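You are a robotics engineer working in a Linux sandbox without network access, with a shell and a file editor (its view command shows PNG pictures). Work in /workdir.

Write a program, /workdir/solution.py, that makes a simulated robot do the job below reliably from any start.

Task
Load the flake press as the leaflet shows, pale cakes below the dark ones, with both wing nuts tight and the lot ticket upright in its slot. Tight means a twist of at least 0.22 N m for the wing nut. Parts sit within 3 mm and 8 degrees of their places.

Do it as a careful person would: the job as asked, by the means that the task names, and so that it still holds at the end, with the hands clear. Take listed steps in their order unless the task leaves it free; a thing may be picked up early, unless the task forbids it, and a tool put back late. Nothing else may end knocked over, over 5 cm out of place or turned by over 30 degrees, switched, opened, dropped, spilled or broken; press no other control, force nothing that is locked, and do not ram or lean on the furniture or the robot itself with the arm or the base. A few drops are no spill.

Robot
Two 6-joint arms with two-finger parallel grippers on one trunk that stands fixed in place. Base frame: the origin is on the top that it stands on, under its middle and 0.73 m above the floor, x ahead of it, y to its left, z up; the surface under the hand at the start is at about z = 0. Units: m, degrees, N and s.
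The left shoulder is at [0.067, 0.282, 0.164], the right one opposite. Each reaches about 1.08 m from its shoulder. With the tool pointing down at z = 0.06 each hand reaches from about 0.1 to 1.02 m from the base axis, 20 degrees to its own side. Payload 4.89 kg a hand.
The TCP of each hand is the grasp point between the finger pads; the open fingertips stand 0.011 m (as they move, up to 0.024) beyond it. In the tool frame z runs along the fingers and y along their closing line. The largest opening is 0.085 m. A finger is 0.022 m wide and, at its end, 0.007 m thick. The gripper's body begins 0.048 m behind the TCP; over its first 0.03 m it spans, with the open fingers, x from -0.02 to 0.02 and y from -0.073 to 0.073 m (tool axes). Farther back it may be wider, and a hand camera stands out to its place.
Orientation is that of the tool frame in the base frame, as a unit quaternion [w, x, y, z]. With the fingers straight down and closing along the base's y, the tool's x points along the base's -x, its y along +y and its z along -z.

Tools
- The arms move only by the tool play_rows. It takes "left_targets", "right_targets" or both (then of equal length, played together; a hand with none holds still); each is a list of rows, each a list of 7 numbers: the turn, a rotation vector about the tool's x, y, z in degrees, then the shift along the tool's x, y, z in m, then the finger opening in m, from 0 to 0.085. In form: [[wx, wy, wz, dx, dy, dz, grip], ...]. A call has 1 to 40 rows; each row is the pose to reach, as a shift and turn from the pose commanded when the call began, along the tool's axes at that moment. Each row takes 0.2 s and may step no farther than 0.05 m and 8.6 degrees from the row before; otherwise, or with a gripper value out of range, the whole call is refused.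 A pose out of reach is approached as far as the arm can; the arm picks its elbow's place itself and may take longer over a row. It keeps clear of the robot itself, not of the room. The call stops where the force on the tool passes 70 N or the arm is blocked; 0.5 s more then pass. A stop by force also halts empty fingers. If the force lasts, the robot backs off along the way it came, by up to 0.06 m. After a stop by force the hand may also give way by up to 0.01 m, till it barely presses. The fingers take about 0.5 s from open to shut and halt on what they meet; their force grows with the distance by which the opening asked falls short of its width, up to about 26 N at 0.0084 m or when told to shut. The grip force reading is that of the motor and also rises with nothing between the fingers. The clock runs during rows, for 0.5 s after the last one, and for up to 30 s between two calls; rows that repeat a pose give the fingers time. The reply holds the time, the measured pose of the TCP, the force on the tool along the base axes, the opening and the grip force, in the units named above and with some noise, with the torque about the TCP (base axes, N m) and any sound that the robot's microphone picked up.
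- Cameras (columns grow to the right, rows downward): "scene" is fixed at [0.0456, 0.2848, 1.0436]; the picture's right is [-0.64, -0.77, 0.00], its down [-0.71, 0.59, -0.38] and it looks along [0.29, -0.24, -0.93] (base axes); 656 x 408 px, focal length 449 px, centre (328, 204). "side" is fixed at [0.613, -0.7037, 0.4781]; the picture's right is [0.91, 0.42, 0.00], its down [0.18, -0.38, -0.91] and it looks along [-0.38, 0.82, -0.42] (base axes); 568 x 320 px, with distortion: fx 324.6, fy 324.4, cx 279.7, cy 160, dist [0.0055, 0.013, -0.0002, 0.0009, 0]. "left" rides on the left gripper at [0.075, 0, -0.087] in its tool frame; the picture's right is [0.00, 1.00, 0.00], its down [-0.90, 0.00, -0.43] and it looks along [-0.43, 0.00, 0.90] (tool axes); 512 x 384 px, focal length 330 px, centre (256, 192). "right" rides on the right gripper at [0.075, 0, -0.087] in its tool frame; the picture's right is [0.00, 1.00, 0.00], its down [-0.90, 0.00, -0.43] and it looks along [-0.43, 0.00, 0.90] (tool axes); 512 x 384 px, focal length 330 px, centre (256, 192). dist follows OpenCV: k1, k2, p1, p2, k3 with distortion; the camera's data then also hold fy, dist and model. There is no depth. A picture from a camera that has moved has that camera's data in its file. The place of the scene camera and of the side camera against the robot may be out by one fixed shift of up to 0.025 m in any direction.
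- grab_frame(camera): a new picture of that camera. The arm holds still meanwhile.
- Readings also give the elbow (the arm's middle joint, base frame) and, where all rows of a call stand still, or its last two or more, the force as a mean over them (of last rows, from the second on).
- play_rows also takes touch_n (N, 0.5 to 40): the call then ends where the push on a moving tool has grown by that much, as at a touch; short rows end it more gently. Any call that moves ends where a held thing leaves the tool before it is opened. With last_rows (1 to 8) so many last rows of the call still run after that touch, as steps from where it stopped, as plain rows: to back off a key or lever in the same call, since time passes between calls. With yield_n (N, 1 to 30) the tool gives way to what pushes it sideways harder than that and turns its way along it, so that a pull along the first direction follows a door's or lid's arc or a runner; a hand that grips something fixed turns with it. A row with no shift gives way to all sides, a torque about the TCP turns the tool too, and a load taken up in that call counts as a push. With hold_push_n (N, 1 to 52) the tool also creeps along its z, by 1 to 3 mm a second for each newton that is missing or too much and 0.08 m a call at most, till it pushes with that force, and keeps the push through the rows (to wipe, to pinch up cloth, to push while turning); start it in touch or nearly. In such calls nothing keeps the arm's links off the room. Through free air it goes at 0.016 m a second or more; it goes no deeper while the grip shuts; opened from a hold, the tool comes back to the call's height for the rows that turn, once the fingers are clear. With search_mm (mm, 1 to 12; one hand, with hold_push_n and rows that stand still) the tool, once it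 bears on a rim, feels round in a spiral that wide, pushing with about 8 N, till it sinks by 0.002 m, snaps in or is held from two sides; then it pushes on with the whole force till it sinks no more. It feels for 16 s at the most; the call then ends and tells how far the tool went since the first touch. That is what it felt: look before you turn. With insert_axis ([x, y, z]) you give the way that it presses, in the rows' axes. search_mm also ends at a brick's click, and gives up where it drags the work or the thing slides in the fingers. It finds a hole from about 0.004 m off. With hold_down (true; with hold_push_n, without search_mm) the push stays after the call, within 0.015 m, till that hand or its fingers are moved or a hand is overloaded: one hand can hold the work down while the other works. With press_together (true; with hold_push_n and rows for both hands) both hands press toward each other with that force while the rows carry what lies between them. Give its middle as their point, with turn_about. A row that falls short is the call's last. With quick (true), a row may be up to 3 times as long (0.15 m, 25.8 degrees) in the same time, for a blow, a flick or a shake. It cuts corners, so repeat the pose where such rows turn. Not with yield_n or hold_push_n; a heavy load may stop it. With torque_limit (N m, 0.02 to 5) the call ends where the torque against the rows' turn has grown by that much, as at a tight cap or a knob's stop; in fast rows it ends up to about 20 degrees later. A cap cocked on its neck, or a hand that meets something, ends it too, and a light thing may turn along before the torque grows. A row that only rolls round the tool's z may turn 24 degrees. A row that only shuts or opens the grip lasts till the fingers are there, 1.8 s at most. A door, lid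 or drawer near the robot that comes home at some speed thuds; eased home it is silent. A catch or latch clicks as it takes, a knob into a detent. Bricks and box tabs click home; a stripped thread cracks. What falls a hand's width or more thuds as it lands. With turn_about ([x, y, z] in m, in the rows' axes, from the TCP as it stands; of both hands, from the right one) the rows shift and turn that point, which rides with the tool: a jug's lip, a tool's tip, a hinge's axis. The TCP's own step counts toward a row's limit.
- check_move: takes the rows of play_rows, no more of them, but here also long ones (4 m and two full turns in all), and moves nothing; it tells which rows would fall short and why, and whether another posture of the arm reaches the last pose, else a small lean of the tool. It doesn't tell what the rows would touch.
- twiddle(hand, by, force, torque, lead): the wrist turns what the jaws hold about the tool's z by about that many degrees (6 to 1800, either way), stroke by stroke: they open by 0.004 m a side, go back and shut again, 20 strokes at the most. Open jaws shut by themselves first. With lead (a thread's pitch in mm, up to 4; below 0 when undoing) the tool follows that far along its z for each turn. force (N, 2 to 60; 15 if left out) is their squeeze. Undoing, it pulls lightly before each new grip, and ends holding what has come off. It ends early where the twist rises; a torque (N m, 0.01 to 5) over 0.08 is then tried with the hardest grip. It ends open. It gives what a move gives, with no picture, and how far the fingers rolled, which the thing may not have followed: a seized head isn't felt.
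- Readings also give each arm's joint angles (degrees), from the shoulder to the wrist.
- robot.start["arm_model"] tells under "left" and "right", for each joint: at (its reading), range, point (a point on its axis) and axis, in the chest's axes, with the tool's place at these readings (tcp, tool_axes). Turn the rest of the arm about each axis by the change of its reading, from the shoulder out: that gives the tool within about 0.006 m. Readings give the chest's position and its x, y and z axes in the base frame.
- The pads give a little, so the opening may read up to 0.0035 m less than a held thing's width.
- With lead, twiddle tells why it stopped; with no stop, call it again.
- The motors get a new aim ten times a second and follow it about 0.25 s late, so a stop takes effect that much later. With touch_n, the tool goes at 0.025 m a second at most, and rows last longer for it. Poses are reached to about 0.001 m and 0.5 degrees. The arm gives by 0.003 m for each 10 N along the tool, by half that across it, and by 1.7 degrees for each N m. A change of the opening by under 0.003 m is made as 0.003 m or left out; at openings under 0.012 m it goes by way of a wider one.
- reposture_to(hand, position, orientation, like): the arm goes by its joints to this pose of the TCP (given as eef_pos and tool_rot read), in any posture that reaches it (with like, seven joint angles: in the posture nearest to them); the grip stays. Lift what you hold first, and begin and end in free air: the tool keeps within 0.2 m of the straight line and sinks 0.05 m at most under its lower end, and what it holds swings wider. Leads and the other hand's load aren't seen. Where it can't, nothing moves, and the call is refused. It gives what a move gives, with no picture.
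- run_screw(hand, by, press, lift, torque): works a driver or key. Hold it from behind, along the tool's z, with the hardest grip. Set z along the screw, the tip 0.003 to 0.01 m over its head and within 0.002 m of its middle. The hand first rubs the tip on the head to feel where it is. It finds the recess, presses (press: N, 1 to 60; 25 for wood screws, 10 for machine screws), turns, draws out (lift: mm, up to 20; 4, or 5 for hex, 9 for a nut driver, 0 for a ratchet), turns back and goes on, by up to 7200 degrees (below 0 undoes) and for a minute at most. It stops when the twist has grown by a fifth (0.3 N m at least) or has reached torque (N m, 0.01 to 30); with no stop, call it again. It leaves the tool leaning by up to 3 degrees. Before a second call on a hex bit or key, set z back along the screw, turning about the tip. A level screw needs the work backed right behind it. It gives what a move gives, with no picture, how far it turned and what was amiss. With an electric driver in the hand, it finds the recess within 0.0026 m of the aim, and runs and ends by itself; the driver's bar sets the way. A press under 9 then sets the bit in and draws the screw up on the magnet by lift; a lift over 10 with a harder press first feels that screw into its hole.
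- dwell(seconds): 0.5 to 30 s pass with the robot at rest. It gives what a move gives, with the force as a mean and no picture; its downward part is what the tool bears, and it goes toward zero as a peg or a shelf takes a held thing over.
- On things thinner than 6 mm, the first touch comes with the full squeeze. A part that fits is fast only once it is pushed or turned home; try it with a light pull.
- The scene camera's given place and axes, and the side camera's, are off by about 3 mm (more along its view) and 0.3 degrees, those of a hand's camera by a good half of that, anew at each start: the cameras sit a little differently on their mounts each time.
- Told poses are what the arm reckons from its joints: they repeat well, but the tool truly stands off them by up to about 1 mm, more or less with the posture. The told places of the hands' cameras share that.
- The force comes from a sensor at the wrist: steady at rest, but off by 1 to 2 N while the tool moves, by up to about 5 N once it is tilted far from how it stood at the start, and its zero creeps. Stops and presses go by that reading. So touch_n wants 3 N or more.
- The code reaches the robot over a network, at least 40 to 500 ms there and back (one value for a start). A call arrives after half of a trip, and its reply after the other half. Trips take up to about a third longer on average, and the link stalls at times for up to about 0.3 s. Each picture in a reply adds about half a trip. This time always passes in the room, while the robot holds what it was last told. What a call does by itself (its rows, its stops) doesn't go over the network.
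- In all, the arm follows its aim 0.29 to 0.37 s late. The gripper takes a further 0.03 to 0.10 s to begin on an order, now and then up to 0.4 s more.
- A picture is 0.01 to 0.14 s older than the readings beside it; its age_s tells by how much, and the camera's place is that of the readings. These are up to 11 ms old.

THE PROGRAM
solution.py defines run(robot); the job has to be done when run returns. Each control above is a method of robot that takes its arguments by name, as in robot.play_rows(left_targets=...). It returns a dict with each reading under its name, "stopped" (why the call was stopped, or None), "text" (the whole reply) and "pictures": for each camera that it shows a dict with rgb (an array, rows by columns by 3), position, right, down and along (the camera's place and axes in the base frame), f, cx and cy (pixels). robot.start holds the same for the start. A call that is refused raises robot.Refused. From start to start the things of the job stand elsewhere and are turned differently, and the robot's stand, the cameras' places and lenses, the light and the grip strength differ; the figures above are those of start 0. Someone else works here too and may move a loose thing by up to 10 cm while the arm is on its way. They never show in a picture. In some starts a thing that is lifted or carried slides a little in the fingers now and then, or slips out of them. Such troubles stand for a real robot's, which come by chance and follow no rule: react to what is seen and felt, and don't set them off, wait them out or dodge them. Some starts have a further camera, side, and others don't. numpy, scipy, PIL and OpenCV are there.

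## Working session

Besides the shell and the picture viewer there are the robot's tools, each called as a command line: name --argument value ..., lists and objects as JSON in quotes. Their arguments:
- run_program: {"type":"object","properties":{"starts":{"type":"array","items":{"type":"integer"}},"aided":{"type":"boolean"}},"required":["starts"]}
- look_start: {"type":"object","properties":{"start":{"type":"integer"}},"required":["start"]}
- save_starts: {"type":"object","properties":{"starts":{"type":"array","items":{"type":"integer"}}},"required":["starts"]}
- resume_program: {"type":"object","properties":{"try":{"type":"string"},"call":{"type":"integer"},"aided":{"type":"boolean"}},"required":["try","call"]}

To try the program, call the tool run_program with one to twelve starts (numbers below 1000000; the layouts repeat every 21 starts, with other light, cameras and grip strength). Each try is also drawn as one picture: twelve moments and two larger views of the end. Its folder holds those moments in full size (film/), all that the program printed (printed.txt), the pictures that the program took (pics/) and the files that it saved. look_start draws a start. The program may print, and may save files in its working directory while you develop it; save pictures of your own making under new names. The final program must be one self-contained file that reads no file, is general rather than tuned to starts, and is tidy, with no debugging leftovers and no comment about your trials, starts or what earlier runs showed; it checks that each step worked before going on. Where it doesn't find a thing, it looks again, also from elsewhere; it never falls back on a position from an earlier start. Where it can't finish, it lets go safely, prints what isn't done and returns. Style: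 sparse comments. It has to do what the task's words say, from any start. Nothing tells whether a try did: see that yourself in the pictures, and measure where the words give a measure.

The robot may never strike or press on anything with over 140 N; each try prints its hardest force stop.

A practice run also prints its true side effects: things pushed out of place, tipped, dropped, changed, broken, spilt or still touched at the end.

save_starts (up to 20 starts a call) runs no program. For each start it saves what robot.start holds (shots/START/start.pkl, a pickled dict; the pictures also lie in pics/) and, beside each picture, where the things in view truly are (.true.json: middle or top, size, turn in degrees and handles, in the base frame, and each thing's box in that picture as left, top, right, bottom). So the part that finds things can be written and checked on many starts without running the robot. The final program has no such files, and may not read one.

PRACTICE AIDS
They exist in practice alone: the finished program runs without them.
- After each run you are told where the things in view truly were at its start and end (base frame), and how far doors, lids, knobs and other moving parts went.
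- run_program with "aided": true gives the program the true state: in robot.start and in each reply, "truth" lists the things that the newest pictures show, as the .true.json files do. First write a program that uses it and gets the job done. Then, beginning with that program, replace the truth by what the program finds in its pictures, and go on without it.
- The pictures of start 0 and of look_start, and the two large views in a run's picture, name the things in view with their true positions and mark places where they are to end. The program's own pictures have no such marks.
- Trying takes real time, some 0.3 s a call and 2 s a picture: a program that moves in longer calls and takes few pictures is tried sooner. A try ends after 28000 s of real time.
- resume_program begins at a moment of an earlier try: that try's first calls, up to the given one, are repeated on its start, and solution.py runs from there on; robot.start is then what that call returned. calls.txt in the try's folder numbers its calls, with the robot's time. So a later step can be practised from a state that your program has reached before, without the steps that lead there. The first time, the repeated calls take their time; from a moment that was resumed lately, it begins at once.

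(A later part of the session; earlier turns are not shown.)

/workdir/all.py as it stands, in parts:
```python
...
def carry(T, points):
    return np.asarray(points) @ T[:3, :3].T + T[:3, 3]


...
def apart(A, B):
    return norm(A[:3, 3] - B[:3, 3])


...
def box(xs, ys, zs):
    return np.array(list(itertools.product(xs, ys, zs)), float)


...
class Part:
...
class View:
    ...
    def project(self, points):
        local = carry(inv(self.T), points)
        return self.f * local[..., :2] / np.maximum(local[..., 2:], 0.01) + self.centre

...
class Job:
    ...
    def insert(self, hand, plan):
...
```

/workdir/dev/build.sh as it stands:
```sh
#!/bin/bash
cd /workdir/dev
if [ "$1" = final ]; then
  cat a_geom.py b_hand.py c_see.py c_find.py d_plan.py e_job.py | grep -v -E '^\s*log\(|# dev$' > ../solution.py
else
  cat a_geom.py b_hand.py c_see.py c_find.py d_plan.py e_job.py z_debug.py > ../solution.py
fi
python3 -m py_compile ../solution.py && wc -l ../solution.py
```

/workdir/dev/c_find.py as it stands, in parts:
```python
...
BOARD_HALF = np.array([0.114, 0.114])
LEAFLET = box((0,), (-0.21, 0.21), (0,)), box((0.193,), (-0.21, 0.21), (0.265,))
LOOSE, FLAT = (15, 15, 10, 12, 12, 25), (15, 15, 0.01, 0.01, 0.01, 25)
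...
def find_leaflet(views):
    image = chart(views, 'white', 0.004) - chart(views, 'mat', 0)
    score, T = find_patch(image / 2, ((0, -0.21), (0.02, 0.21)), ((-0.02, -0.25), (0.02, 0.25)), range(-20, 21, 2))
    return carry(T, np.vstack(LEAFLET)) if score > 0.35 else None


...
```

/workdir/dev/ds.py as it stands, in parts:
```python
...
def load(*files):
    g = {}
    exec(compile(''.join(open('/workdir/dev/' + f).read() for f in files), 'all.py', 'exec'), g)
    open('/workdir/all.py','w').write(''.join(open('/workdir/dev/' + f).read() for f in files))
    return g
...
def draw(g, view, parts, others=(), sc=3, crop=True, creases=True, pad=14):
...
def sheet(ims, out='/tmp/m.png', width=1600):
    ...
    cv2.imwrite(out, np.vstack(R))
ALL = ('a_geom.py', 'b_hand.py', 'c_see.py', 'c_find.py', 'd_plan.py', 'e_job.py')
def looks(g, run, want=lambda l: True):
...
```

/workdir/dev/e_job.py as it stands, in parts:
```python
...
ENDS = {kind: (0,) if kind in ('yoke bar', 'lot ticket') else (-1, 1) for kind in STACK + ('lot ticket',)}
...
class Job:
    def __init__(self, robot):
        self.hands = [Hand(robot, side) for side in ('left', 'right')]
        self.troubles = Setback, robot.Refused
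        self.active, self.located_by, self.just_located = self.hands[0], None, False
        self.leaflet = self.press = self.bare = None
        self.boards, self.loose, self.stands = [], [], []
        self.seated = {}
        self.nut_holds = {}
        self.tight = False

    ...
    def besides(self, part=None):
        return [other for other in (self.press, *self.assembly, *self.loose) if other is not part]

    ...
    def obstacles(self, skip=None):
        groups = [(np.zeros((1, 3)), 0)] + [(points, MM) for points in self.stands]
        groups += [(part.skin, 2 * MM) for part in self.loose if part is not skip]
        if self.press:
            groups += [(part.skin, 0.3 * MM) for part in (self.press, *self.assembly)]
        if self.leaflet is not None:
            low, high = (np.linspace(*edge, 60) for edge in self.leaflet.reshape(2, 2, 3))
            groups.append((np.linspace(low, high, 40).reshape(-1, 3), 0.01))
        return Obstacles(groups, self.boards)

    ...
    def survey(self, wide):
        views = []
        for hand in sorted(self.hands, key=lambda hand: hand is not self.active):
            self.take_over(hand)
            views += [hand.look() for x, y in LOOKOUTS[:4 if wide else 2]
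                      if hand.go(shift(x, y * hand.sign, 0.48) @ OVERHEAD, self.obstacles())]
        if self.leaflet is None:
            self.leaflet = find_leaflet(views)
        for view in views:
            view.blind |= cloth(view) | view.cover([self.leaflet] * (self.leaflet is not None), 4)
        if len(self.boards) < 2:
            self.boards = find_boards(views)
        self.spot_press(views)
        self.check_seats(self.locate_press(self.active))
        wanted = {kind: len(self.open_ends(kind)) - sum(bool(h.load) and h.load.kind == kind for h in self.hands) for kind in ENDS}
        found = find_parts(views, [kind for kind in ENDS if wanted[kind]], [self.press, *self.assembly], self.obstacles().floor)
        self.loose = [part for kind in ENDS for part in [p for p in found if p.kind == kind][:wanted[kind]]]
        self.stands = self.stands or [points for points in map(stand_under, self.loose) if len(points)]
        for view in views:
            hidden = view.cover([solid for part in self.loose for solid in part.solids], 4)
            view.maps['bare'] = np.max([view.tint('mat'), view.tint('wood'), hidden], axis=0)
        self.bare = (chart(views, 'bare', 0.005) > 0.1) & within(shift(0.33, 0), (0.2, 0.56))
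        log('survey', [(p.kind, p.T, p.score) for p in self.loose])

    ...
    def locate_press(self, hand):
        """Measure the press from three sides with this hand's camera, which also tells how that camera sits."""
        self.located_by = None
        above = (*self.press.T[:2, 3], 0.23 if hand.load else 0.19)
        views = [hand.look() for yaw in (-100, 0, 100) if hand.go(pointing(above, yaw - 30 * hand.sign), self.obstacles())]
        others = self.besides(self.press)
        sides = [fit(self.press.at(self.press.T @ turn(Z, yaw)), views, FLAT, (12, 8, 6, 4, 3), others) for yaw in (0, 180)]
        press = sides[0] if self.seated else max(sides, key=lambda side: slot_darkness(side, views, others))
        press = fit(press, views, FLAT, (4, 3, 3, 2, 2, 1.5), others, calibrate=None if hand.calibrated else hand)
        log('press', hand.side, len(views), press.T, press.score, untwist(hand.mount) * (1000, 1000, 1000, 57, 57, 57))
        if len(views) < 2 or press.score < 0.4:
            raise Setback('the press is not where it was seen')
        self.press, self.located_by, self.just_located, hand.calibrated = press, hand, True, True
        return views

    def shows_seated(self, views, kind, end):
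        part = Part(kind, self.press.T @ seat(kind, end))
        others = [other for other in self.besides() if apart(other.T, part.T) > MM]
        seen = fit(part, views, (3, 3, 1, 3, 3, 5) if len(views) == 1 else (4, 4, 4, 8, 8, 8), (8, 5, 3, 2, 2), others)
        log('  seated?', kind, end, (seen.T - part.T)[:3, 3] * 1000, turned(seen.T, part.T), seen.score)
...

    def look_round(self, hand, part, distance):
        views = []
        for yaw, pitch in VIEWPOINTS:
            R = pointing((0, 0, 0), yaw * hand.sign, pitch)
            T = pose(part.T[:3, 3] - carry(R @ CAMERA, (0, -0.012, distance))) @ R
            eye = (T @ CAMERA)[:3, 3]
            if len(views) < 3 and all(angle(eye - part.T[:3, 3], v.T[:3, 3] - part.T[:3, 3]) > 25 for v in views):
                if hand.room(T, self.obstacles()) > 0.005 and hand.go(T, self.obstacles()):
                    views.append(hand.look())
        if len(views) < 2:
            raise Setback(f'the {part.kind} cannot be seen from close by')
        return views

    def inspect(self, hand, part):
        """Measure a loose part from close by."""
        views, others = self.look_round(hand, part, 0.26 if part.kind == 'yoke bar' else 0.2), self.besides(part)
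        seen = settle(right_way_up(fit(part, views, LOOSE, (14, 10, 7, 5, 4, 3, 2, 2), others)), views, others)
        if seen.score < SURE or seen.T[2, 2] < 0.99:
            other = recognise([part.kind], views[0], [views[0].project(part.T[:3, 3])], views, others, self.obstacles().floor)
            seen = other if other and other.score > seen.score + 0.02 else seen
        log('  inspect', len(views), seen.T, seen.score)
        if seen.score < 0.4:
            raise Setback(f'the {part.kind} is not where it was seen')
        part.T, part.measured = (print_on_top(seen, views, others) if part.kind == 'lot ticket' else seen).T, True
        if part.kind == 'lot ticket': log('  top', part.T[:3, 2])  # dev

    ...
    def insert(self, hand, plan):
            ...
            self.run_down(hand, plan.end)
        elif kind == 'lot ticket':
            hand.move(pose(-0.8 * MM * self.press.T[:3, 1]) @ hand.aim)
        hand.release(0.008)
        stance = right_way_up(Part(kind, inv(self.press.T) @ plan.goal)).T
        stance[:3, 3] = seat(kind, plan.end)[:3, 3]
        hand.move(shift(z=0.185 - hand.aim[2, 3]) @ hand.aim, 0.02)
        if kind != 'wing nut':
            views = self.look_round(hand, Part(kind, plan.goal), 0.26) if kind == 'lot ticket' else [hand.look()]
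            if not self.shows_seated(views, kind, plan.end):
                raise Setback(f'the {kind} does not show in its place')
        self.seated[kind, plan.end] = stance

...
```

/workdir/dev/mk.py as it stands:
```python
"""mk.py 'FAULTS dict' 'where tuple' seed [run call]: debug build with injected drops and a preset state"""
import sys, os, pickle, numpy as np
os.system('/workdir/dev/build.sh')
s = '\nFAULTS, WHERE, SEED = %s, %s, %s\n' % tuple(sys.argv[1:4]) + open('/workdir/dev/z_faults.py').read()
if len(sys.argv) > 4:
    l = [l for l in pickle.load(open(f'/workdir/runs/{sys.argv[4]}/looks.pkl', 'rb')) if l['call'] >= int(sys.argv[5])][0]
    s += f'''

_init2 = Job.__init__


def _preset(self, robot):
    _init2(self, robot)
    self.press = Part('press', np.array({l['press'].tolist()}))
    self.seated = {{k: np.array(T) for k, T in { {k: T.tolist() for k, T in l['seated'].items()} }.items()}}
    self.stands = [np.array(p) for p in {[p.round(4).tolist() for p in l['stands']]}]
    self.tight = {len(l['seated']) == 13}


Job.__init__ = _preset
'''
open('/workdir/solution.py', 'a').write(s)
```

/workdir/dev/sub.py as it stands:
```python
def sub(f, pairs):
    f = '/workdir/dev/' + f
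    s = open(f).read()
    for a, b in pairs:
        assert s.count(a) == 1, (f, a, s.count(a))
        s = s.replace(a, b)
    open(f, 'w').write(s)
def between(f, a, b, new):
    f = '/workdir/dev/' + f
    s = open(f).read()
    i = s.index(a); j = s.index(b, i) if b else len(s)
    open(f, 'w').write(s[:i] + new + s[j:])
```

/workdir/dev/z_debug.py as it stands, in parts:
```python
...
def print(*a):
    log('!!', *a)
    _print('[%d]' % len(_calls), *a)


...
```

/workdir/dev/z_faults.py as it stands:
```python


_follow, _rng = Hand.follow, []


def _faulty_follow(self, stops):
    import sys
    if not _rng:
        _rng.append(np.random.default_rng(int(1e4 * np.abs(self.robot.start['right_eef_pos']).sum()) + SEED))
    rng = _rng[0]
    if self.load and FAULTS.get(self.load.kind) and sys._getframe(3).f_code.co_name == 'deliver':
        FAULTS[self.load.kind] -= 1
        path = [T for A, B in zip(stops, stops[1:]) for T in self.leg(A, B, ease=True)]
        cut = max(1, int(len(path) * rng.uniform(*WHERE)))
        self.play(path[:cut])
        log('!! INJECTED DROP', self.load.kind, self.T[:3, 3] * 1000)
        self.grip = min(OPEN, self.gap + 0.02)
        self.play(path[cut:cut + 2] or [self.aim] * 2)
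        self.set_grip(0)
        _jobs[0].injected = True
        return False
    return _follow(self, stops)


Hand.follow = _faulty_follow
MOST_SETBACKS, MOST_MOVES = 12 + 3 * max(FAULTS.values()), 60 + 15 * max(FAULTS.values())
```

run_program --starts '[115,116,117,120,125,144,133]' --aided true

```text
start 115: the program ran to its end; ended at 1358 s after 736 calls; force stops 0; side effects: none; picture: runs/026_start115/film.png
truly, at the start (base frame, m): press bed middle [0.288, -0.028, 0.065], turned 19.0 degrees; pale leaf cake middle [0.215, 0.316, 0.019], turned 152.0 degrees; dark leaf cake middle [0.306, 0.308, 0.019], turned -89.0 degrees; parting plate middle [0.308, -0.179, 0.023], turned -88.0 degrees; follower block middle [0.383, 0.342, 0.025], turned 74.0 degrees; die spring middle [0.328, 0.171, 0.024], turned 31.0 degrees; pale leaf cake middle [0.211, 0.155, 0.019], turned 50.0 degrees; dark leaf cake middle [0.314, 0.224, 0.019], turned -79.0 degrees; parting plate middle [0.311, -0.264, 0.023], turned -88.0 degrees; follower block middle [0.425, 0.25, 0.025], turned 161.0 degrees; die spring middle [0.413, 0.162, 0.024], turned -155.0 degrees; yoke bar middle [0.398, -0.241, 0.017], turned -88.0 degrees; lot ticket middle [0.317, -0.329, 0.036], turned -178.0 degrees; wing nut middle [0.238, -0.21, 0.022], turned -130.0 degrees; wing nut middle [0.234, -0.321, 0.022], turned -51.0 degrees; flake press leaflet middle [0.584, -0.083, 0.133], turned -88.0 degrees
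truly, at the end (base frame, m): press bed middle [0.287, -0.029, 0.065], turned 19.0 degrees; pale leaf cake middle [0.254, -0.041, 0.026], turned -160.0 degrees; dark leaf cake middle [0.322, -0.017, 0.047], turned -71.0 degrees; parting plate middle [0.253, -0.04, 0.036], turned -71.0 degrees; follower block middle [0.321, -0.016, 0.069], turned 109.0 degrees; die spring middle [0.371, 0.001, 0.108], turned 9.0 degrees; pale leaf cake middle [0.321, -0.016, 0.026], turned -71.0 degrees; dark leaf cake middle [0.253, -0.04, 0.047], turned 19.0 degrees; parting plate middle [0.321, -0.016, 0.036], turned -161.0 degrees; follower block middle [0.253, -0.041, 0.069], turned -161.0 degrees; die spring middle [0.203, -0.058, 0.108], turned 161.0 degrees; yoke bar middle [0.287, -0.028, 0.089], turned -161.0 degrees; lot ticket middle [0.3, -0.064, 0.043], turned -161.0 degrees; wing nut middle [0.371, 0.0, 0.131], turned -10.0 degrees; wing nut middle [0.203, -0.058, 0.131], turned -54.0 degrees; filter flannel middle [0.425, -0.503, 0.02], its own corners [[0.413, -0.508, 0.001], [0.348, -0.59, 0.01], [0.378, -0.591, 0.041], [0.547, -0.441, 0.001]], 26% lying open
[710] Setback: the lot ticket does not show in its place.
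[736] The press is loaded.

start 116: the program ran to its end; ended at 1297 s after 782 calls; force stops 0; side effects: none; picture: runs/026_start116/film.png
truly, at the start (base frame, m): press bed middle [0.273, -0.006, 0.065], turned -160.0 degrees; pale leaf cake middle [0.202, 0.296, 0.019], turned -33.0 degrees; dark leaf cake middle [0.315, 0.3, 0.019], turned -95.0 degrees; parting plate middle [0.319, -0.183, 0.023], turned -93.0 degrees; follower block middle [0.397, 0.3, 0.025], turned -90.0 degrees; die spring middle [0.427, 0.127, 0.024], turned -127.0 degrees; pale leaf cake middle [0.203, 0.135, 0.019], turned -67.0 degrees; dark leaf cake middle [0.285, 0.21, 0.019], turned 88.0 degrees; parting plate middle [0.314, -0.268, 0.023], turned -93.0 degrees; follower block middle [0.393, 0.187, 0.025], turned -67.0 degrees; die spring middle [0.333, 0.153, 0.024], turned -31.0 degrees; yoke bar middle [0.403, -0.253, 0.017], turned -93.0 degrees; lot ticket middle [0.314, -0.333, 0.036], turned 177.0 degrees; wing nut middle [0.24, -0.184, 0.022], turned 87.0 degrees; wing nut middle [0.229, -0.26, 0.022], turned 73.0 degrees; filter flannel middle [0.425, -0.503, 0.02], its own corners [[0.413, -0.508, 0.001], [0.348, -0.59, 0.01], [0.378, -0.591, 0.041], [0.548, -0.441, 0.001]], 26% lying open
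truly, at the end (base frame, m): press bed middle [0.274, -0.007, 0.065], turned -161.0 degrees; pale leaf cake middle [0.241, -0.019, 0.026], turned 19.0 degrees; dark leaf cake middle [0.309, 0.005, 0.047], turned -70.0 degrees; parting plate middle [0.241, -0.019, 0.036], turned -71.0 degrees; follower block middle [0.309, 0.004, 0.069], turned -71.0 degrees; die spring middle [0.191, -0.037, 0.107], turned -166.0 degrees; pale leaf cake middle [0.308, 0.005, 0.026], turned -161.0 degrees; dark leaf cake middle [0.241, -0.019, 0.047], turned 109.0 degrees; parting plate middle [0.309, 0.004, 0.036], turned -161.0 degrees; follower block middle [0.241, -0.019, 0.069], turned -71.0 degrees; die spring middle [0.359, 0.023, 0.108], turned -52.0 degrees; yoke bar middle [0.275, -0.007, 0.089], turned -161.0 degrees; lot ticket middle [0.262, 0.028, 0.043], turned -160.0 degrees; wing nut middle [0.358, 0.022, 0.131], turned 155.0 degrees; wing nut middle [0.19, -0.036, 0.131], turned 82.0 degrees; filter flannel middle [0.425, -0.503, 0.02], its own corners [[0.413, -0.508, 0.001], [0.348, -0.59, 0.01], [0.378, -0.591, 0.041], [0.548, -0.441, 0.001]], 26% lying open
[236] Setback: the follower block has been moved.
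[782] The press is loaded.

start 117: the program ran to its end; ended at 1513 s after 782 calls; force stops 0; side effects: none; picture: runs/026_start117/film.png
truly, at the start (base frame, m): press bed middle [0.281, 0.114, 0.065], turned -1.0 degrees; pale leaf cake middle [0.217, 0.391, 0.019], turned 51.0 degrees; dark leaf cake middle [0.322, 0.411, 0.019], turned -41.0 degrees; parting plate middle [0.303, -0.091, 0.023], turned -88.0 degrees; follower block middle [0.408, 0.296, 0.025], turned 67.0 degrees; die spring middle [0.256, 0.212, 0.024], turned -175.0 degrees; pale leaf cake middle [0.214, 0.282, 0.019], turned 138.0 degrees; dark leaf cake middle [0.322, 0.325, 0.019], turned -59.0 degrees; parting plate middle [0.306, -0.176, 0.023], turned -88.0 degrees; follower block middle [0.412, 0.211, 0.025], turned 0.0 degrees; die spring middle [0.303, 0.216, 0.024], turned 82.0 degrees; yoke bar middle [0.394, -0.152, 0.017], turned -88.0 degrees; lot ticket middle [0.312, -0.241, 0.036], turned -178.0 degrees; wing nut middle [0.198, -0.101, 0.022], turned -97.0 degrees; wing nut middle [0.217, -0.162, 0.022], turned -161.0 degrees; flake press leaflet middle [0.586, 0.041, 0.133], turned -95.0 degrees
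truly, at the end (base frame, m): press bed middle [0.281, 0.113, 0.065], turned -1.0 degrees; pale leaf cake middle [0.244, 0.114, 0.026], turned 89.0 degrees; dark leaf cake middle [0.317, 0.113, 0.047], turned -91.0 degrees; parting plate middle [0.244, 0.114, 0.036], turned -91.0 degrees; follower block middle [0.317, 0.113, 0.069], turned 89.0 degrees; die spring middle [0.369, 0.112, 0.108], turned 170.0 degrees; pale leaf cake middle [0.317, 0.112, 0.026], turned 89.0 degrees; dark leaf cake middle [0.245, 0.113, 0.047], turned -91.0 degrees; parting plate middle [0.316, 0.113, 0.036], turned 179.0 degrees; follower block middle [0.245, 0.114, 0.069], turned -1.0 degrees; die spring middle [0.192, 0.114, 0.108], turned 50.0 degrees; yoke bar middle [0.28, 0.114, 0.089], turned 179.0 degrees; lot ticket middle [0.28, 0.076, 0.043], turned 179.0 degrees; wing nut middle [0.37, 0.112, 0.131], turned 1.0 degrees; wing nut middle [0.192, 0.115, 0.131], turned -55.0 degrees; filter flannel middle [0.425, -0.403, 0.02], its own corners [[0.413, -0.408, 0.001], [0.348, -0.49, 0.01], [0.378, -0.491, 0.041], [0.548, -0.341, 0.001]], 26% lying open
[318] Setback: the yoke bar has been moved.
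[756] Setback: the lot ticket does not show in its place.
[782] The press is loaded.

start 120: the program ran to its end; ended at 1484 s after 915 calls; force stops 0; side effects: none; picture: runs/026_start120/film.png
truly, at the start (base frame, m): press bed middle [0.322, 0.049, 0.065], turned 22.0 degrees; pale leaf cake middle [0.216, 0.341, 0.019], turned -41.0 degrees; dark leaf cake middle [0.32, 0.385, 0.019], turned -178.0 degrees; parting plate middle [0.307, -0.135, 0.023], turned -88.0 degrees; follower block middle [0.398, 0.353, 0.025], turned -90.0 degrees; die spring middle [0.317, 0.218, 0.024], turned -97.0 degrees; pale leaf cake middle [0.246, 0.262, 0.019], turned -11.0 degrees; dark leaf cake middle [0.316, 0.268, 0.019], turned -85.0 degrees; parting plate middle [0.31, -0.22, 0.023], turned -88.0 degrees; follower block middle [0.398, 0.268, 0.025], turned -90.0 degrees; die spring middle [0.398, 0.211, 0.024], turned 34.0 degrees; yoke bar middle [0.397, -0.198, 0.017], turned -88.0 degrees; lot ticket middle [0.315, -0.285, 0.036], turned -178.0 degrees; wing nut middle [0.231, -0.165, 0.022], turned -112.0 degrees; wing nut middle [0.255, -0.227, 0.022], turned -110.0 degrees; flake press leaflet middle [0.604, 0.139, 0.133], turned -93.0 degrees
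truly, at the end (base frame, m): press bed middle [0.323, 0.048, 0.065], turned 22.0 degrees; pale leaf cake middle [0.356, 0.061, 0.026], turned -69.0 degrees; dark leaf cake middle [0.357, 0.061, 0.047], turned -158.0 degrees; parting plate middle [0.29, 0.034, 0.036], turned -68.0 degrees; follower block middle [0.356, 0.061, 0.069], turned -69.0 degrees; die spring middle [0.406, 0.08, 0.108], turned -109.0 degrees; pale leaf cake middle [0.289, 0.034, 0.026], turned 22.0 degrees; dark leaf cake middle [0.29, 0.035, 0.047], turned 21.0 degrees; parting plate middle [0.357, 0.061, 0.036], turned -159.0 degrees; follower block middle [0.29, 0.035, 0.069], turned 22.0 degrees; die spring middle [0.24, 0.015, 0.108], turned -13.0 degrees; yoke bar middle [0.323, 0.048, 0.089], turned -159.0 degrees; lot ticket middle [0.337, 0.013, 0.043], turned -158.0 degrees; wing nut middle [0.406, 0.081, 0.131], turned -9.0 degrees; wing nut middle [0.24, 0.015, 0.131], turned -72.0 degrees; filter flannel middle [0.425, -0.453, 0.02], its own corners [[0.413, -0.458, 0.001], [0.348, -0.54, 0.01], [0.378, -0.541, 0.041], [0.548, -0.391, 0.001]], 26% lying open
[94] Setback: the pale cake has been moved.
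[287] Setback: the follower block cannot be seen from close by.
[325] Setback: the follower block cannot be seen from close by.
[374] Setback: the follower block cannot be seen from close by.
[889] Setback: the lot ticket does not show in its place.
[915] The press is loaded.

start 125: the program ran to its end; ended at 1390 s after 883 calls; force stops 0; side effects: none; picture: runs/026_start125/film.png
truly, at the start (base frame, m): press bed middle [0.355, -0.043, 0.065], turned 17.0 degrees; pale leaf cake middle [0.233, 0.3, 0.019], turned -95.0 degrees; dark leaf cake middle [0.202, 0.113, 0.019], turned -77.0 degrees; parting plate middle [0.312, -0.185, 0.023], turned -90.0 degrees; follower block middle [0.397, 0.3, 0.025], turned -90.0 degrees; die spring middle [0.292, 0.128, 0.024], turned -77.0 degrees; pale leaf cake middle [0.233, 0.215, 0.019], turned -85.0 degrees; dark leaf cake middle [0.309, 0.307, 0.019], turned 66.0 degrees; parting plate middle [0.312, -0.27, 0.023], turned -90.0 degrees; follower block middle [0.414, 0.221, 0.025], turned -167.0 degrees; die spring middle [0.367, 0.155, 0.024], turned 57.0 degrees; yoke bar middle [0.412, -0.286, 0.017], turned -99.0 degrees; lot ticket middle [0.315, -0.335, 0.036], turned -180.0 degrees; wing nut middle [0.233, -0.19, 0.022], turned 90.0 degrees; wing nut middle [0.251, -0.282, 0.022], turned -38.0 degrees; flake press leaflet middle [0.608, 0.013, 0.133], turned -92.0 degrees
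truly, at the end (base frame, m): press bed middle [0.355, -0.043, 0.065], turned 17.0 degrees; pale leaf cake middle [0.32, -0.053, 0.026], turned -73.0 degrees; dark leaf cake middle [0.32, -0.053, 0.047], turned 17.0 degrees; parting plate middle [0.32, -0.053, 0.036], turned -73.0 degrees; follower block middle [0.39, -0.033, 0.069], turned -73.0 degrees; die spring middle [0.44, -0.017, 0.108], turned -87.0 degrees; pale leaf cake middle [0.389, -0.033, 0.026], turned 107.0 degrees; dark leaf cake middle [0.39, -0.032, 0.047], turned 107.0 degrees; parting plate middle [0.389, -0.032, 0.036], turned -164.0 degrees; follower block middle [0.321, -0.053, 0.069], turned -163.0 degrees; die spring middle [0.269, -0.069, 0.108], turned 12.0 degrees; yoke bar middle [0.355, -0.042, 0.089], turned -163.0 degrees; lot ticket middle [0.366, -0.079, 0.043], turned -163.0 degrees; wing nut middle [0.27, -0.069, 0.131], turned 108.0 degrees; wing nut middle [0.44, -0.018, 0.131], turned 161.0 degrees; filter flannel middle [0.425, -0.503, 0.02], its own corners [[0.413, -0.508, 0.001], [0.348, -0.59, 0.01], [0.378, -0.591, 0.041], [0.548, -0.441, 0.001]], 26% lying open
[204] Setback: the dark cake does not show in its place.
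[305] Setback: the follower block has slipped out of the fingers.
[392] Setback: the yoke bar has slipped out of the fingers.
[857] Setback: the lot ticket does not show in its place.
[883] The press is loaded.

start 144: the program ran to its end; ended at 1373 s after 736 calls; force stops 0; side effects: none; picture: runs/026_start144/film.png
truly, at the start (base frame, m): press bed middle [0.319, 0.088, 0.065], turned 3.0 degrees; pale leaf cake middle [0.223, 0.422, 0.019], turned -90.0 degrees; dark leaf cake middle [0.301, 0.452, 0.019], turned -8.0 degrees; parting plate middle [0.314, -0.037, 0.023], turned -94.0 degrees; follower block middle [0.397, 0.45, 0.025], turned -90.0 degrees; die spring middle [0.272, 0.265, 0.024], turned 178.0 degrees; pale leaf cake middle [0.195, 0.313, 0.018], turned 137.0 degrees; dark leaf cake middle [0.315, 0.365, 0.019], turned -85.0 degrees; parting plate middle [0.308, -0.121, 0.023], turned -94.0 degrees; follower block middle [0.428, 0.314, 0.025], turned -41.0 degrees; die spring middle [0.365, 0.287, 0.024], turned 90.0 degrees; yoke bar middle [0.404, -0.117, 0.017], turned -72.0 degrees; lot ticket middle [0.306, -0.186, 0.036], turned 176.0 degrees; wing nut middle [0.231, -0.131, 0.022], turned 124.0 degrees; wing nut middle [0.213, -0.184, 0.022], turned -47.0 degrees; flake press leaflet middle [0.612, 0.111, 0.133], turned -90.0 degrees
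truly, at the end (base frame, m): press bed middle [0.319, 0.087, 0.065], turned 3.0 degrees; pale leaf cake middle [0.354, 0.088, 0.026], turned 93.0 degrees; dark leaf cake middle [0.355, 0.088, 0.047], turned -87.0 degrees; parting plate middle [0.283, 0.085, 0.036], turned -88.0 degrees; follower block middle [0.355, 0.088, 0.069], turned -87.0 degrees; die spring middle [0.23, 0.082, 0.108], turned 142.0 degrees; pale leaf cake middle [0.283, 0.085, 0.026], turned -177.0 degrees; dark leaf cake middle [0.283, 0.085, 0.047], turned -87.0 degrees; parting plate middle [0.355, 0.088, 0.036], turned -177.0 degrees; follower block middle [0.282, 0.086, 0.069], turned -87.0 degrees; die spring middle [0.407, 0.09, 0.108], turned 64.0 degrees; yoke bar middle [0.318, 0.086, 0.089], turned -177.0 degrees; lot ticket middle [0.32, 0.05, 0.043], turned -177.0 degrees; wing nut middle [0.23, 0.083, 0.131], turned 118.0 degrees; wing nut middle [0.408, 0.091, 0.131], turned -170.0 degrees; filter flannel middle [0.425, -0.353, 0.02], its own corners [[0.413, -0.358, 0.001], [0.348, -0.44, 0.01], [0.378, -0.441, 0.041], [0.547, -0.291, 0.001]], 26% lying open
[710] Setback: the lot ticket does not show in its place.
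[736] The press is loaded.

start 133: the program ran to its end; ended at 1383 s after 816 calls; force stops 0; side effects: none; picture: runs/026_start133/film.png
truly, at the start (base frame, m): press bed middle [0.327, 0.074, 0.065], turned 20.0 degrees; pale leaf cake middle [0.205, 0.394, 0.019], turned -30.0 degrees; dark leaf cake middle [0.3, 0.38, 0.019], turned 158.0 degrees; parting plate middle [0.312, -0.085, 0.023], turned -90.0 degrees; follower block middle [0.415, 0.37, 0.025], turned -58.0 degrees; die spring middle [0.244, 0.187, 0.009], turned 0.0 degrees; pale leaf cake middle [0.206, 0.276, 0.019], turned -12.0 degrees; dark leaf cake middle [0.338, 0.273, 0.019], turned -88.0 degrees; parting plate middle [0.312, -0.17, 0.023], turned -90.0 degrees; follower block middle [0.444, 0.212, 0.021], turned 0.0 degrees; die spring middle [0.285, 0.264, 0.024], turned -21.0 degrees; yoke bar middle [0.4, -0.15, 0.017], turned -90.0 degrees; lot ticket middle [0.315, -0.235, 0.036], turned 180.0 degrees; wing nut middle [0.217, -0.086, 0.022], turned -130.0 degrees; wing nut middle [0.254, -0.242, 0.022], turned -89.0 degrees; flake press leaflet middle [0.595, 0.057, 0.133], turned -87.0 degrees
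truly, at the end (base frame, m): press bed middle [0.327, 0.073, 0.065], turned 20.0 degrees; pale leaf cake middle [0.361, 0.085, 0.026], turned -160.0 degrees; dark leaf cake middle [0.361, 0.086, 0.047], turned 110.0 degrees; parting plate middle [0.293, 0.061, 0.036], turned -70.0 degrees; follower block middle [0.36, 0.086, 0.069], turned -70.0 degrees; die spring middle [0.243, 0.043, 0.108], turned -176.0 degrees; pale leaf cake middle [0.293, 0.061, 0.026], turned 20.0 degrees; dark leaf cake middle [0.293, 0.061, 0.047], turned -70.0 degrees; parting plate middle [0.361, 0.086, 0.036], turned -160.0 degrees; follower block middle [0.293, 0.061, 0.069], turned 20.0 degrees; die spring middle [0.41, 0.104, 0.108], turned -38.0 degrees; yoke bar middle [0.327, 0.074, 0.089], turned -160.0 degrees; lot ticket middle [0.34, 0.038, 0.043], turned -160.0 degrees; wing nut middle [0.411, 0.104, 0.131], turned 6.0 degrees; wing nut middle [0.243, 0.043, 0.131], turned -54.0 degrees; filter flannel middle [0.425, -0.403, 0.02], its own corners [[0.413, -0.408, 0.001], [0.348, -0.49, 0.01], [0.378, -0.491, 0.041], [0.548, -0.341, 0.001]], 26% lying open
[246] Setback: the follower block cannot be seen from close by.
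[790] Setback: the lot ticket does not show in its place.
[816] The press is loaded.
```

```bash
cd /workdir; grep -h "seated? lot" runs/026*/log.txt; /tmp/lg 026_start120 280 430 220 | grep -v -E "press check|press (left|right)|pre-grasp|seated" | head -24;  /tmp/lg 026_start133 238 300 220 | grep -v -E "press check|press (left|right)|pre-grasp|seated" | head; /tmp/lg 026_start125 195 232 200| head -12; cd dev; python3 - <<'E'
import ds, numpy as np
g=ds.load(*ds.ALL)
ims=[]
for run,c in (('026_start115',700),('026_start117',745)):
  for l,v in ds.looks(g,run,lambda l:l['call']>=c and l['tag']=='look_round'):
    ps=[g['Part']('lot ticket',l['press']@g['seat']('lot ticket',0))]
    ims.append(ds.draw(g,v,ps,[l['P']]+l['A'],sc=3,pad=30))
ds.sheet(ims)
E
```

```text
[710]   seated? lot ticket 0 [-0.7, -0.7, 4.8] 3.869 0.6553
[734]   seated? lot ticket 0 [-0.2, -0.3, 0.6] 0.9864 0.6073
[780]   seated? lot ticket 0 [-0.2, -0.3, 0.9] 1.713 0.6756
[756]   seated? lot ticket 0 [-0.2, 0.1, 6.4] 1.205 0.582
[780]   seated? lot ticket 0 [-0.1, 0.5, 0.6] 0.6608 0.5727
[889]   seated? lot ticket 0 [-0.4, -0.4, 5.5] 3.484 0.5837
[913]   seated? lot ticket 0 [0.0, 0.3, 0.6] 0.805 0.6134
[857]   seated? lot ticket 0 [-0.7, -1.2, 3.3] 3.487 0.6348
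[881]   seated? lot ticket 0 [0.0, -0.6, -0.9] 0.2944 0.6731
[790]   seated? lot ticket 0 [0.1, -0.6, 4.8] 3.37 0.6353
[814]   seated? lot ticket 0 [0.2, -0.2, 0.3] 0.7177 0.6399
[710]   seated? lot ticket 0 [-0.0, -0.0, 6.6] 0.5661 0.6569
[734]   seated? lot ticket 0 [0.0, 0.1, 0.1] 0.4099 0.5458
[287] !! Setback: the follower block cannot be seen from close by.
[311] survey ((follower block <[534.0, -54.5, 25.0] yaw 176.4 tilt 90.0> 0.7609) (follower block <[397.8, 267.8, 25.0] yaw 0.4 tilt 0.0> 0.6986) (yoke bar <[398.0, -198.8, 17.0] yaw 92.0 tilt 0.0> 0.831) (die spring <[39
[311] == follower block None
[325] !! Setback: the follower block cannot be seen from close by.
[363] survey ((follower block <[397.5, 352.6, 25.0] yaw 90.2 tilt 0.0> 0.7629) (follower block <[652.1, -61.0, 25.0] yaw 178.3 tilt 90.0> 0.7205) (yoke bar <[398.2, -198.9, 17.0] yaw 92.0 tilt 0.0> 0.834) (die spring <[3
[363] == follower block None
[374] !! Setback: the follower block cannot be seen from close by.
[410] survey ((follower block <[397.6, 352.5, 25.0] yaw 90.1 tilt 0.0> 0.7909) (follower block <[398.0, 267.4, 25.0] yaw 0.2 tilt 0.0> 0.7307) (yoke bar <[398.1, -199.0, 17.0] yaw 91.9 tilt 0.0> 0.8342) (die spring <[398
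[410] == follower block None
[419]   inspect 3 <[397.8, 353.1, 25.0] yaw 90.4 tilt 0.0> 0.8172
[419]   grasp 1.27 <[397.8, 353.1, 39.1] yaw -179.6 tilt 180.0> 0.05
[424]   gripped 0.05 39.2 [-0.2, -0.2, 0.1]
[425] == follower block follower block
[428]   TRUE hold follower block [0.3, 0.7, -0.1] tilt 0
[428]   hold [-0.1, -1.2, 0.1] [-1.3, 0.0, 1.1] (1.145 1.148) 1.911
[240]   TRUE hold dark leaf cake [0.5, -0.2, -0.2] tilt 0
[240]   hold [-0.0, -0.4, 0.1] [-0.7, 0.0, 1.6] (1.358 1.396) 1.602
[243]   lowered 0.09545 24 [-0.3, -0.5, 2.3] [0.2, -0.2]
[246] == follower block None
[246] !! Setback: the follower block cannot be seen from close by.
[270] survey ((follower block <[414.5, 369.3, 25.0] yaw 32.1 tilt 0.0> 0.86) (follower block <[444.7, 208.7, 24.3] yaw 159.4 tilt 77.7> 0.7851) (yoke bar <[399.5, -151.2, 17.0] yaw 89.9 tilt 0.0> 0.8301) (die spring <[24
[270] == follower block None
[290]   inspect 3 <[414.8, 369.6, 25.0] yaw 32.3 tilt 0.0> 0.8565
[290]   grasp 1.215 <[414.8, 369.6, 39.1] yaw -147.7 tilt 180.0> 0.05
[295]   gripped 0.0499 29.7 [-0.5, -0.2, -0.1]
[195] == dark cake dark cake
[198]   TRUE hold dark leaf cake [-0.3, 0.1, 0.4] tilt 0
[198]   press check 0.5565
[198]   hold [-0.0, 0.0, -0.0] [-1.3, 0.0, 1.5] (1.404 1.416) 1.715
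[201]   lowered -0.0005515 24 [-0.9, 0.5, 0.9] [0.2, -0.0]
[204]   seated? dark cake 1 [-0.4, -0.1, 0.1] 9.438 0.3543
[204] !! Setback: the dark cake does not show in its place.
[228] press right 3 <[355.9, -42.4, 0.0] yaw 16.8 tilt 0.0> 0.6973 [0.4, -0.1, -3.0, -0.0, -0.0, -0.0]
[228]   seated? dark cake -1 [-0.3, -0.2, -10.9] 1.675 0.0007339
[228]   seated? dark cake 1 [0.5, 0.3, -0.6] 0.6089 0.526
[228] survey ((dark cake <[201.0, 112.4, 19.0] yaw 12.8 tilt 0.0> 0.6374) (follower block <[395.8, 299.7, 25.0] yaw 90.1 tilt 0.0> 0.8019) (follower block <[414.1, 221.0, 25.0] yaw 13.4 tilt 0.0> 0.72
[228] == dark cake None
```

View /tmp/m.png

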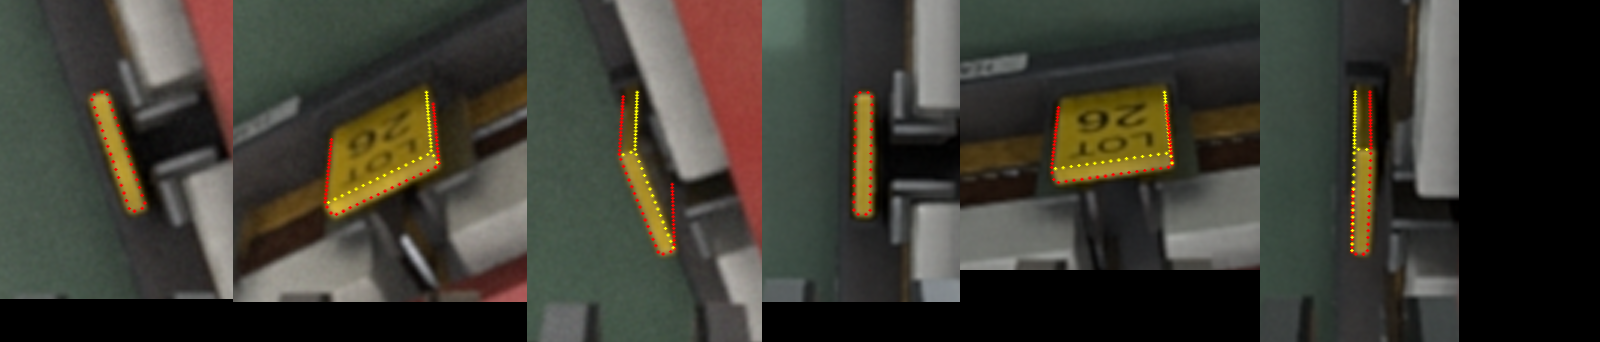

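```bash
cd /workdir/dev; python3 - <<'E'
import pickle,glob,numpy as np
for d in sorted(glob.glob('/workdir/runs/02[456]*')):
    L=pickle.load(open(d+'/looks.pkl','rb')); c=pickle.load(open(d+'/calls.pkl','rb'))
    lf=L[-1]['leaflet']
    t=next((th for x in c[:200] if isinstance(x[2],dict) for th in x[2].get('truth') or [] if 'leaflet' in th['name']),None)
    if lf is None: print(d[-3:],None,t and t['centre']); continue
    m=lf.mean(0); e=lf[1]-lf[0]
    print(d[-3:], t and ((m-t['centre'])*1000).round(), round(np.degrees(np.arctan2(e[1],e[0]))-180-t['yaw'],1) if t else None, t and t['centre'][:2], t and t['size'])
E
python3 - <<'E'
import sys; sys.path.insert(0,'/workdir/dev')
import ds, numpy as np, cv2
g=ds.load(*ds.ALL)
ims=[]
for l,v in ds.looks(g,'026_start120',lambda l:l['call']<=25 and l['tag']=='survey'):
    lf=[x for x,_ in ds.looks(g,'026_start120',lambda l:25<l['call']<40)][0]['leaflet']
    im=v.raw[...,::-1].copy()
    cv2.polylines(im,[cv2.convexHull(v.project(lf).round().astype(np.int32))],True,(0,0,255),1)
    ims.append(im)
ds.sheet(ims,width=1024)
E
```

```text
105 [ 0.  2. -1.] -1.0 [0.587, 0.046] [0.42, 0.193, 0.265]
109 [-5.  2. -1.] -1.0 [0.583, 0.082] [0.42, 0.193, 0.265]
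113 [ 1.  2. -1.] -1.0 [0.58, 0.088] [0.42, 0.193, 0.265]
118 [-6. -0. -1.] -1.0 [0.587, 0.066] [0.42, 0.193, 0.265]
119 [ 3.  1. -1.] 1.0 [0.612, -0.025] [0.42, 0.193, 0.265]
121 [ 0. -1. -1.] 0.0 [0.617, 0.046] [0.42, 0.193, 0.265]
122 [ 0.  3. -1.] 0.0 [0.581, -0.06] [0.42, 0.193, 0.265]
123 [-1. -0. -1.] 0.0 [0.612, 0.111] [0.42, 0.193, 0.265]
124 [-3. -3. -1.] -1.0 [0.579, 0.102] [0.42, 0.193, 0.265]
126 [-2. -1. -1.] 1.0 [0.587, 0.046] [0.42, 0.193, 0.265]
115 [ 0. -4. -1.] 0.0 [0.584, -0.083] [0.42, 0.193, 0.265]
116 [ 0. -1. -1.] 1.0 [0.584, -0.028] [0.42, 0.193, 0.265]
117 [-2.  3. -1.] -1.0 [0.586, 0.041] [0.42, 0.193, 0.265]
120 [ 1.  4. -1.] -1.0 [0.604, 0.139] [0.42, 0.193, 0.265]
125 [ 0.  2. -1.] -0.0 [0.608, 0.013] [0.42, 0.193, 0.265]
133 [-2. -3. -1.] -1.0 [0.595, 0.057] [0.42, 0.193, 0.265]
144 [-1. -3. -1.] 0.0 [0.612, 0.111] [0.42, 0.193, 0.265]
```

View /tmp/m.png

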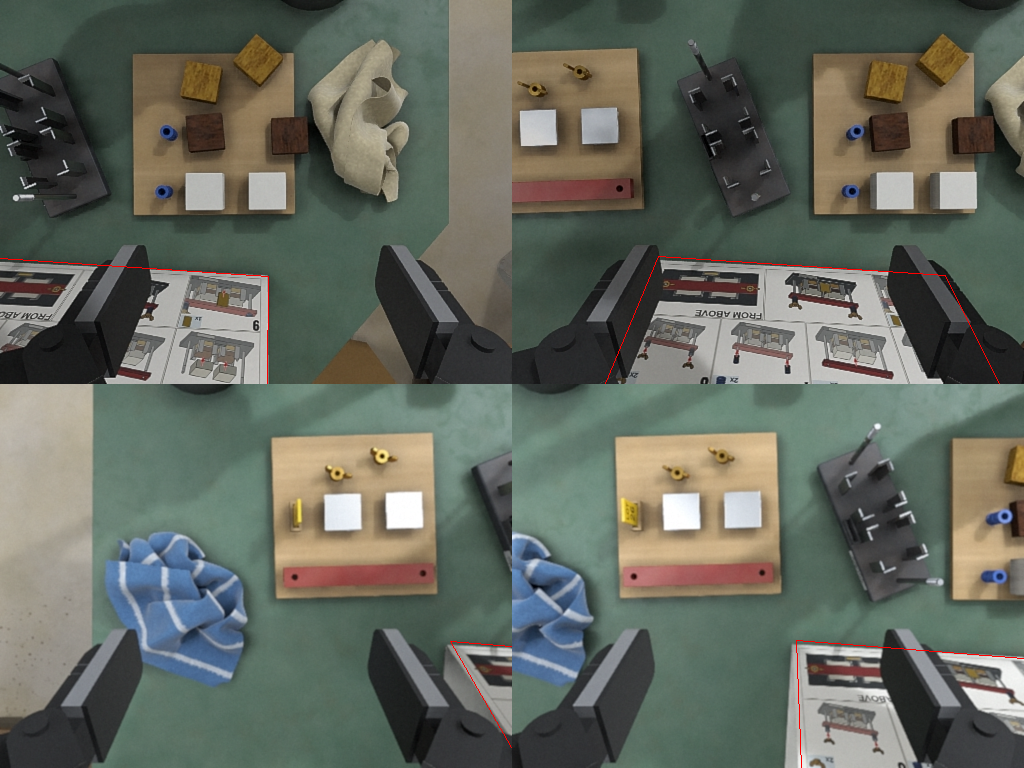

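```bash
cd /workdir/dev; python3 - <<'E'
from sub import *
sub('c_find.py',[
("LEAFLET = box((0,), (-0.21, 0.21), (0,)), box((0.193,), (-0.21, 0.21), (0.265,))","LEAFLET = np.array([(x, y, z) for x, z in ((0, 0), (0.193, 0.265), (0.193, 0)) for y in (-0.21, 0.21)])"),
("carry(T, np.vstack(LEAFLET))","carry(T, LEAFLET)"),
])
sub('e_job.py',[
("self.leaflet.reshape(2, 2, 3))","self.leaflet[:4].reshape(2, 2, 3))"),
("self.boards, self.loose, self.stands = [], [], []","self.boards, self.loose, self.stands, self.doubted = [], [], [], []"),
('''        self.loose = [part for kind in ENDS''','''        found.sort(key=lambda part: sum(other.kind == part.kind and apart(other.T, part.T) < 0.015 for other in self.doubted))
        self.loose = [part for kind in ENDS'''),
('''    def look_round(self, hand, part, distance):
        views = []
''','''    def inspect(self, hand, part):
        """Measure a loose part from close by."""
        self.doubted.append(part)
        views, others = [], self.besides(part)
'''),
("(0, -0.012, distance))) @ R","(0, -0.012, 0.26 if part.kind == 'yoke bar' else 0.2))) @ R"),
('''        return views

    def inspect(self, hand, part):
        """Measure a loose part from close by."""
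        views, others = self.look_round(hand, part, 0.26 if part.kind == 'yoke bar' else 0.2), self.besides(part)
''',''),
('''        part.T, part.measured = (print_on_top''','''        self.doubted.pop()
        part.T, part.measured = (print_on_top'''),
("self.look_round(hand, Part(kind, plan.goal), 0.26) if kind","self.locate_press(hand) if kind"),
])
E
python3 mk.py "{'pale cake':1,'parting plate':1,'dark cake':1,'follower block':1,'yoke bar':1,'die spring':1,'wing nut':1,'lot ticket':1}" "(0.3,1.0)" 1
```

```text
1616 ../solution.py
```

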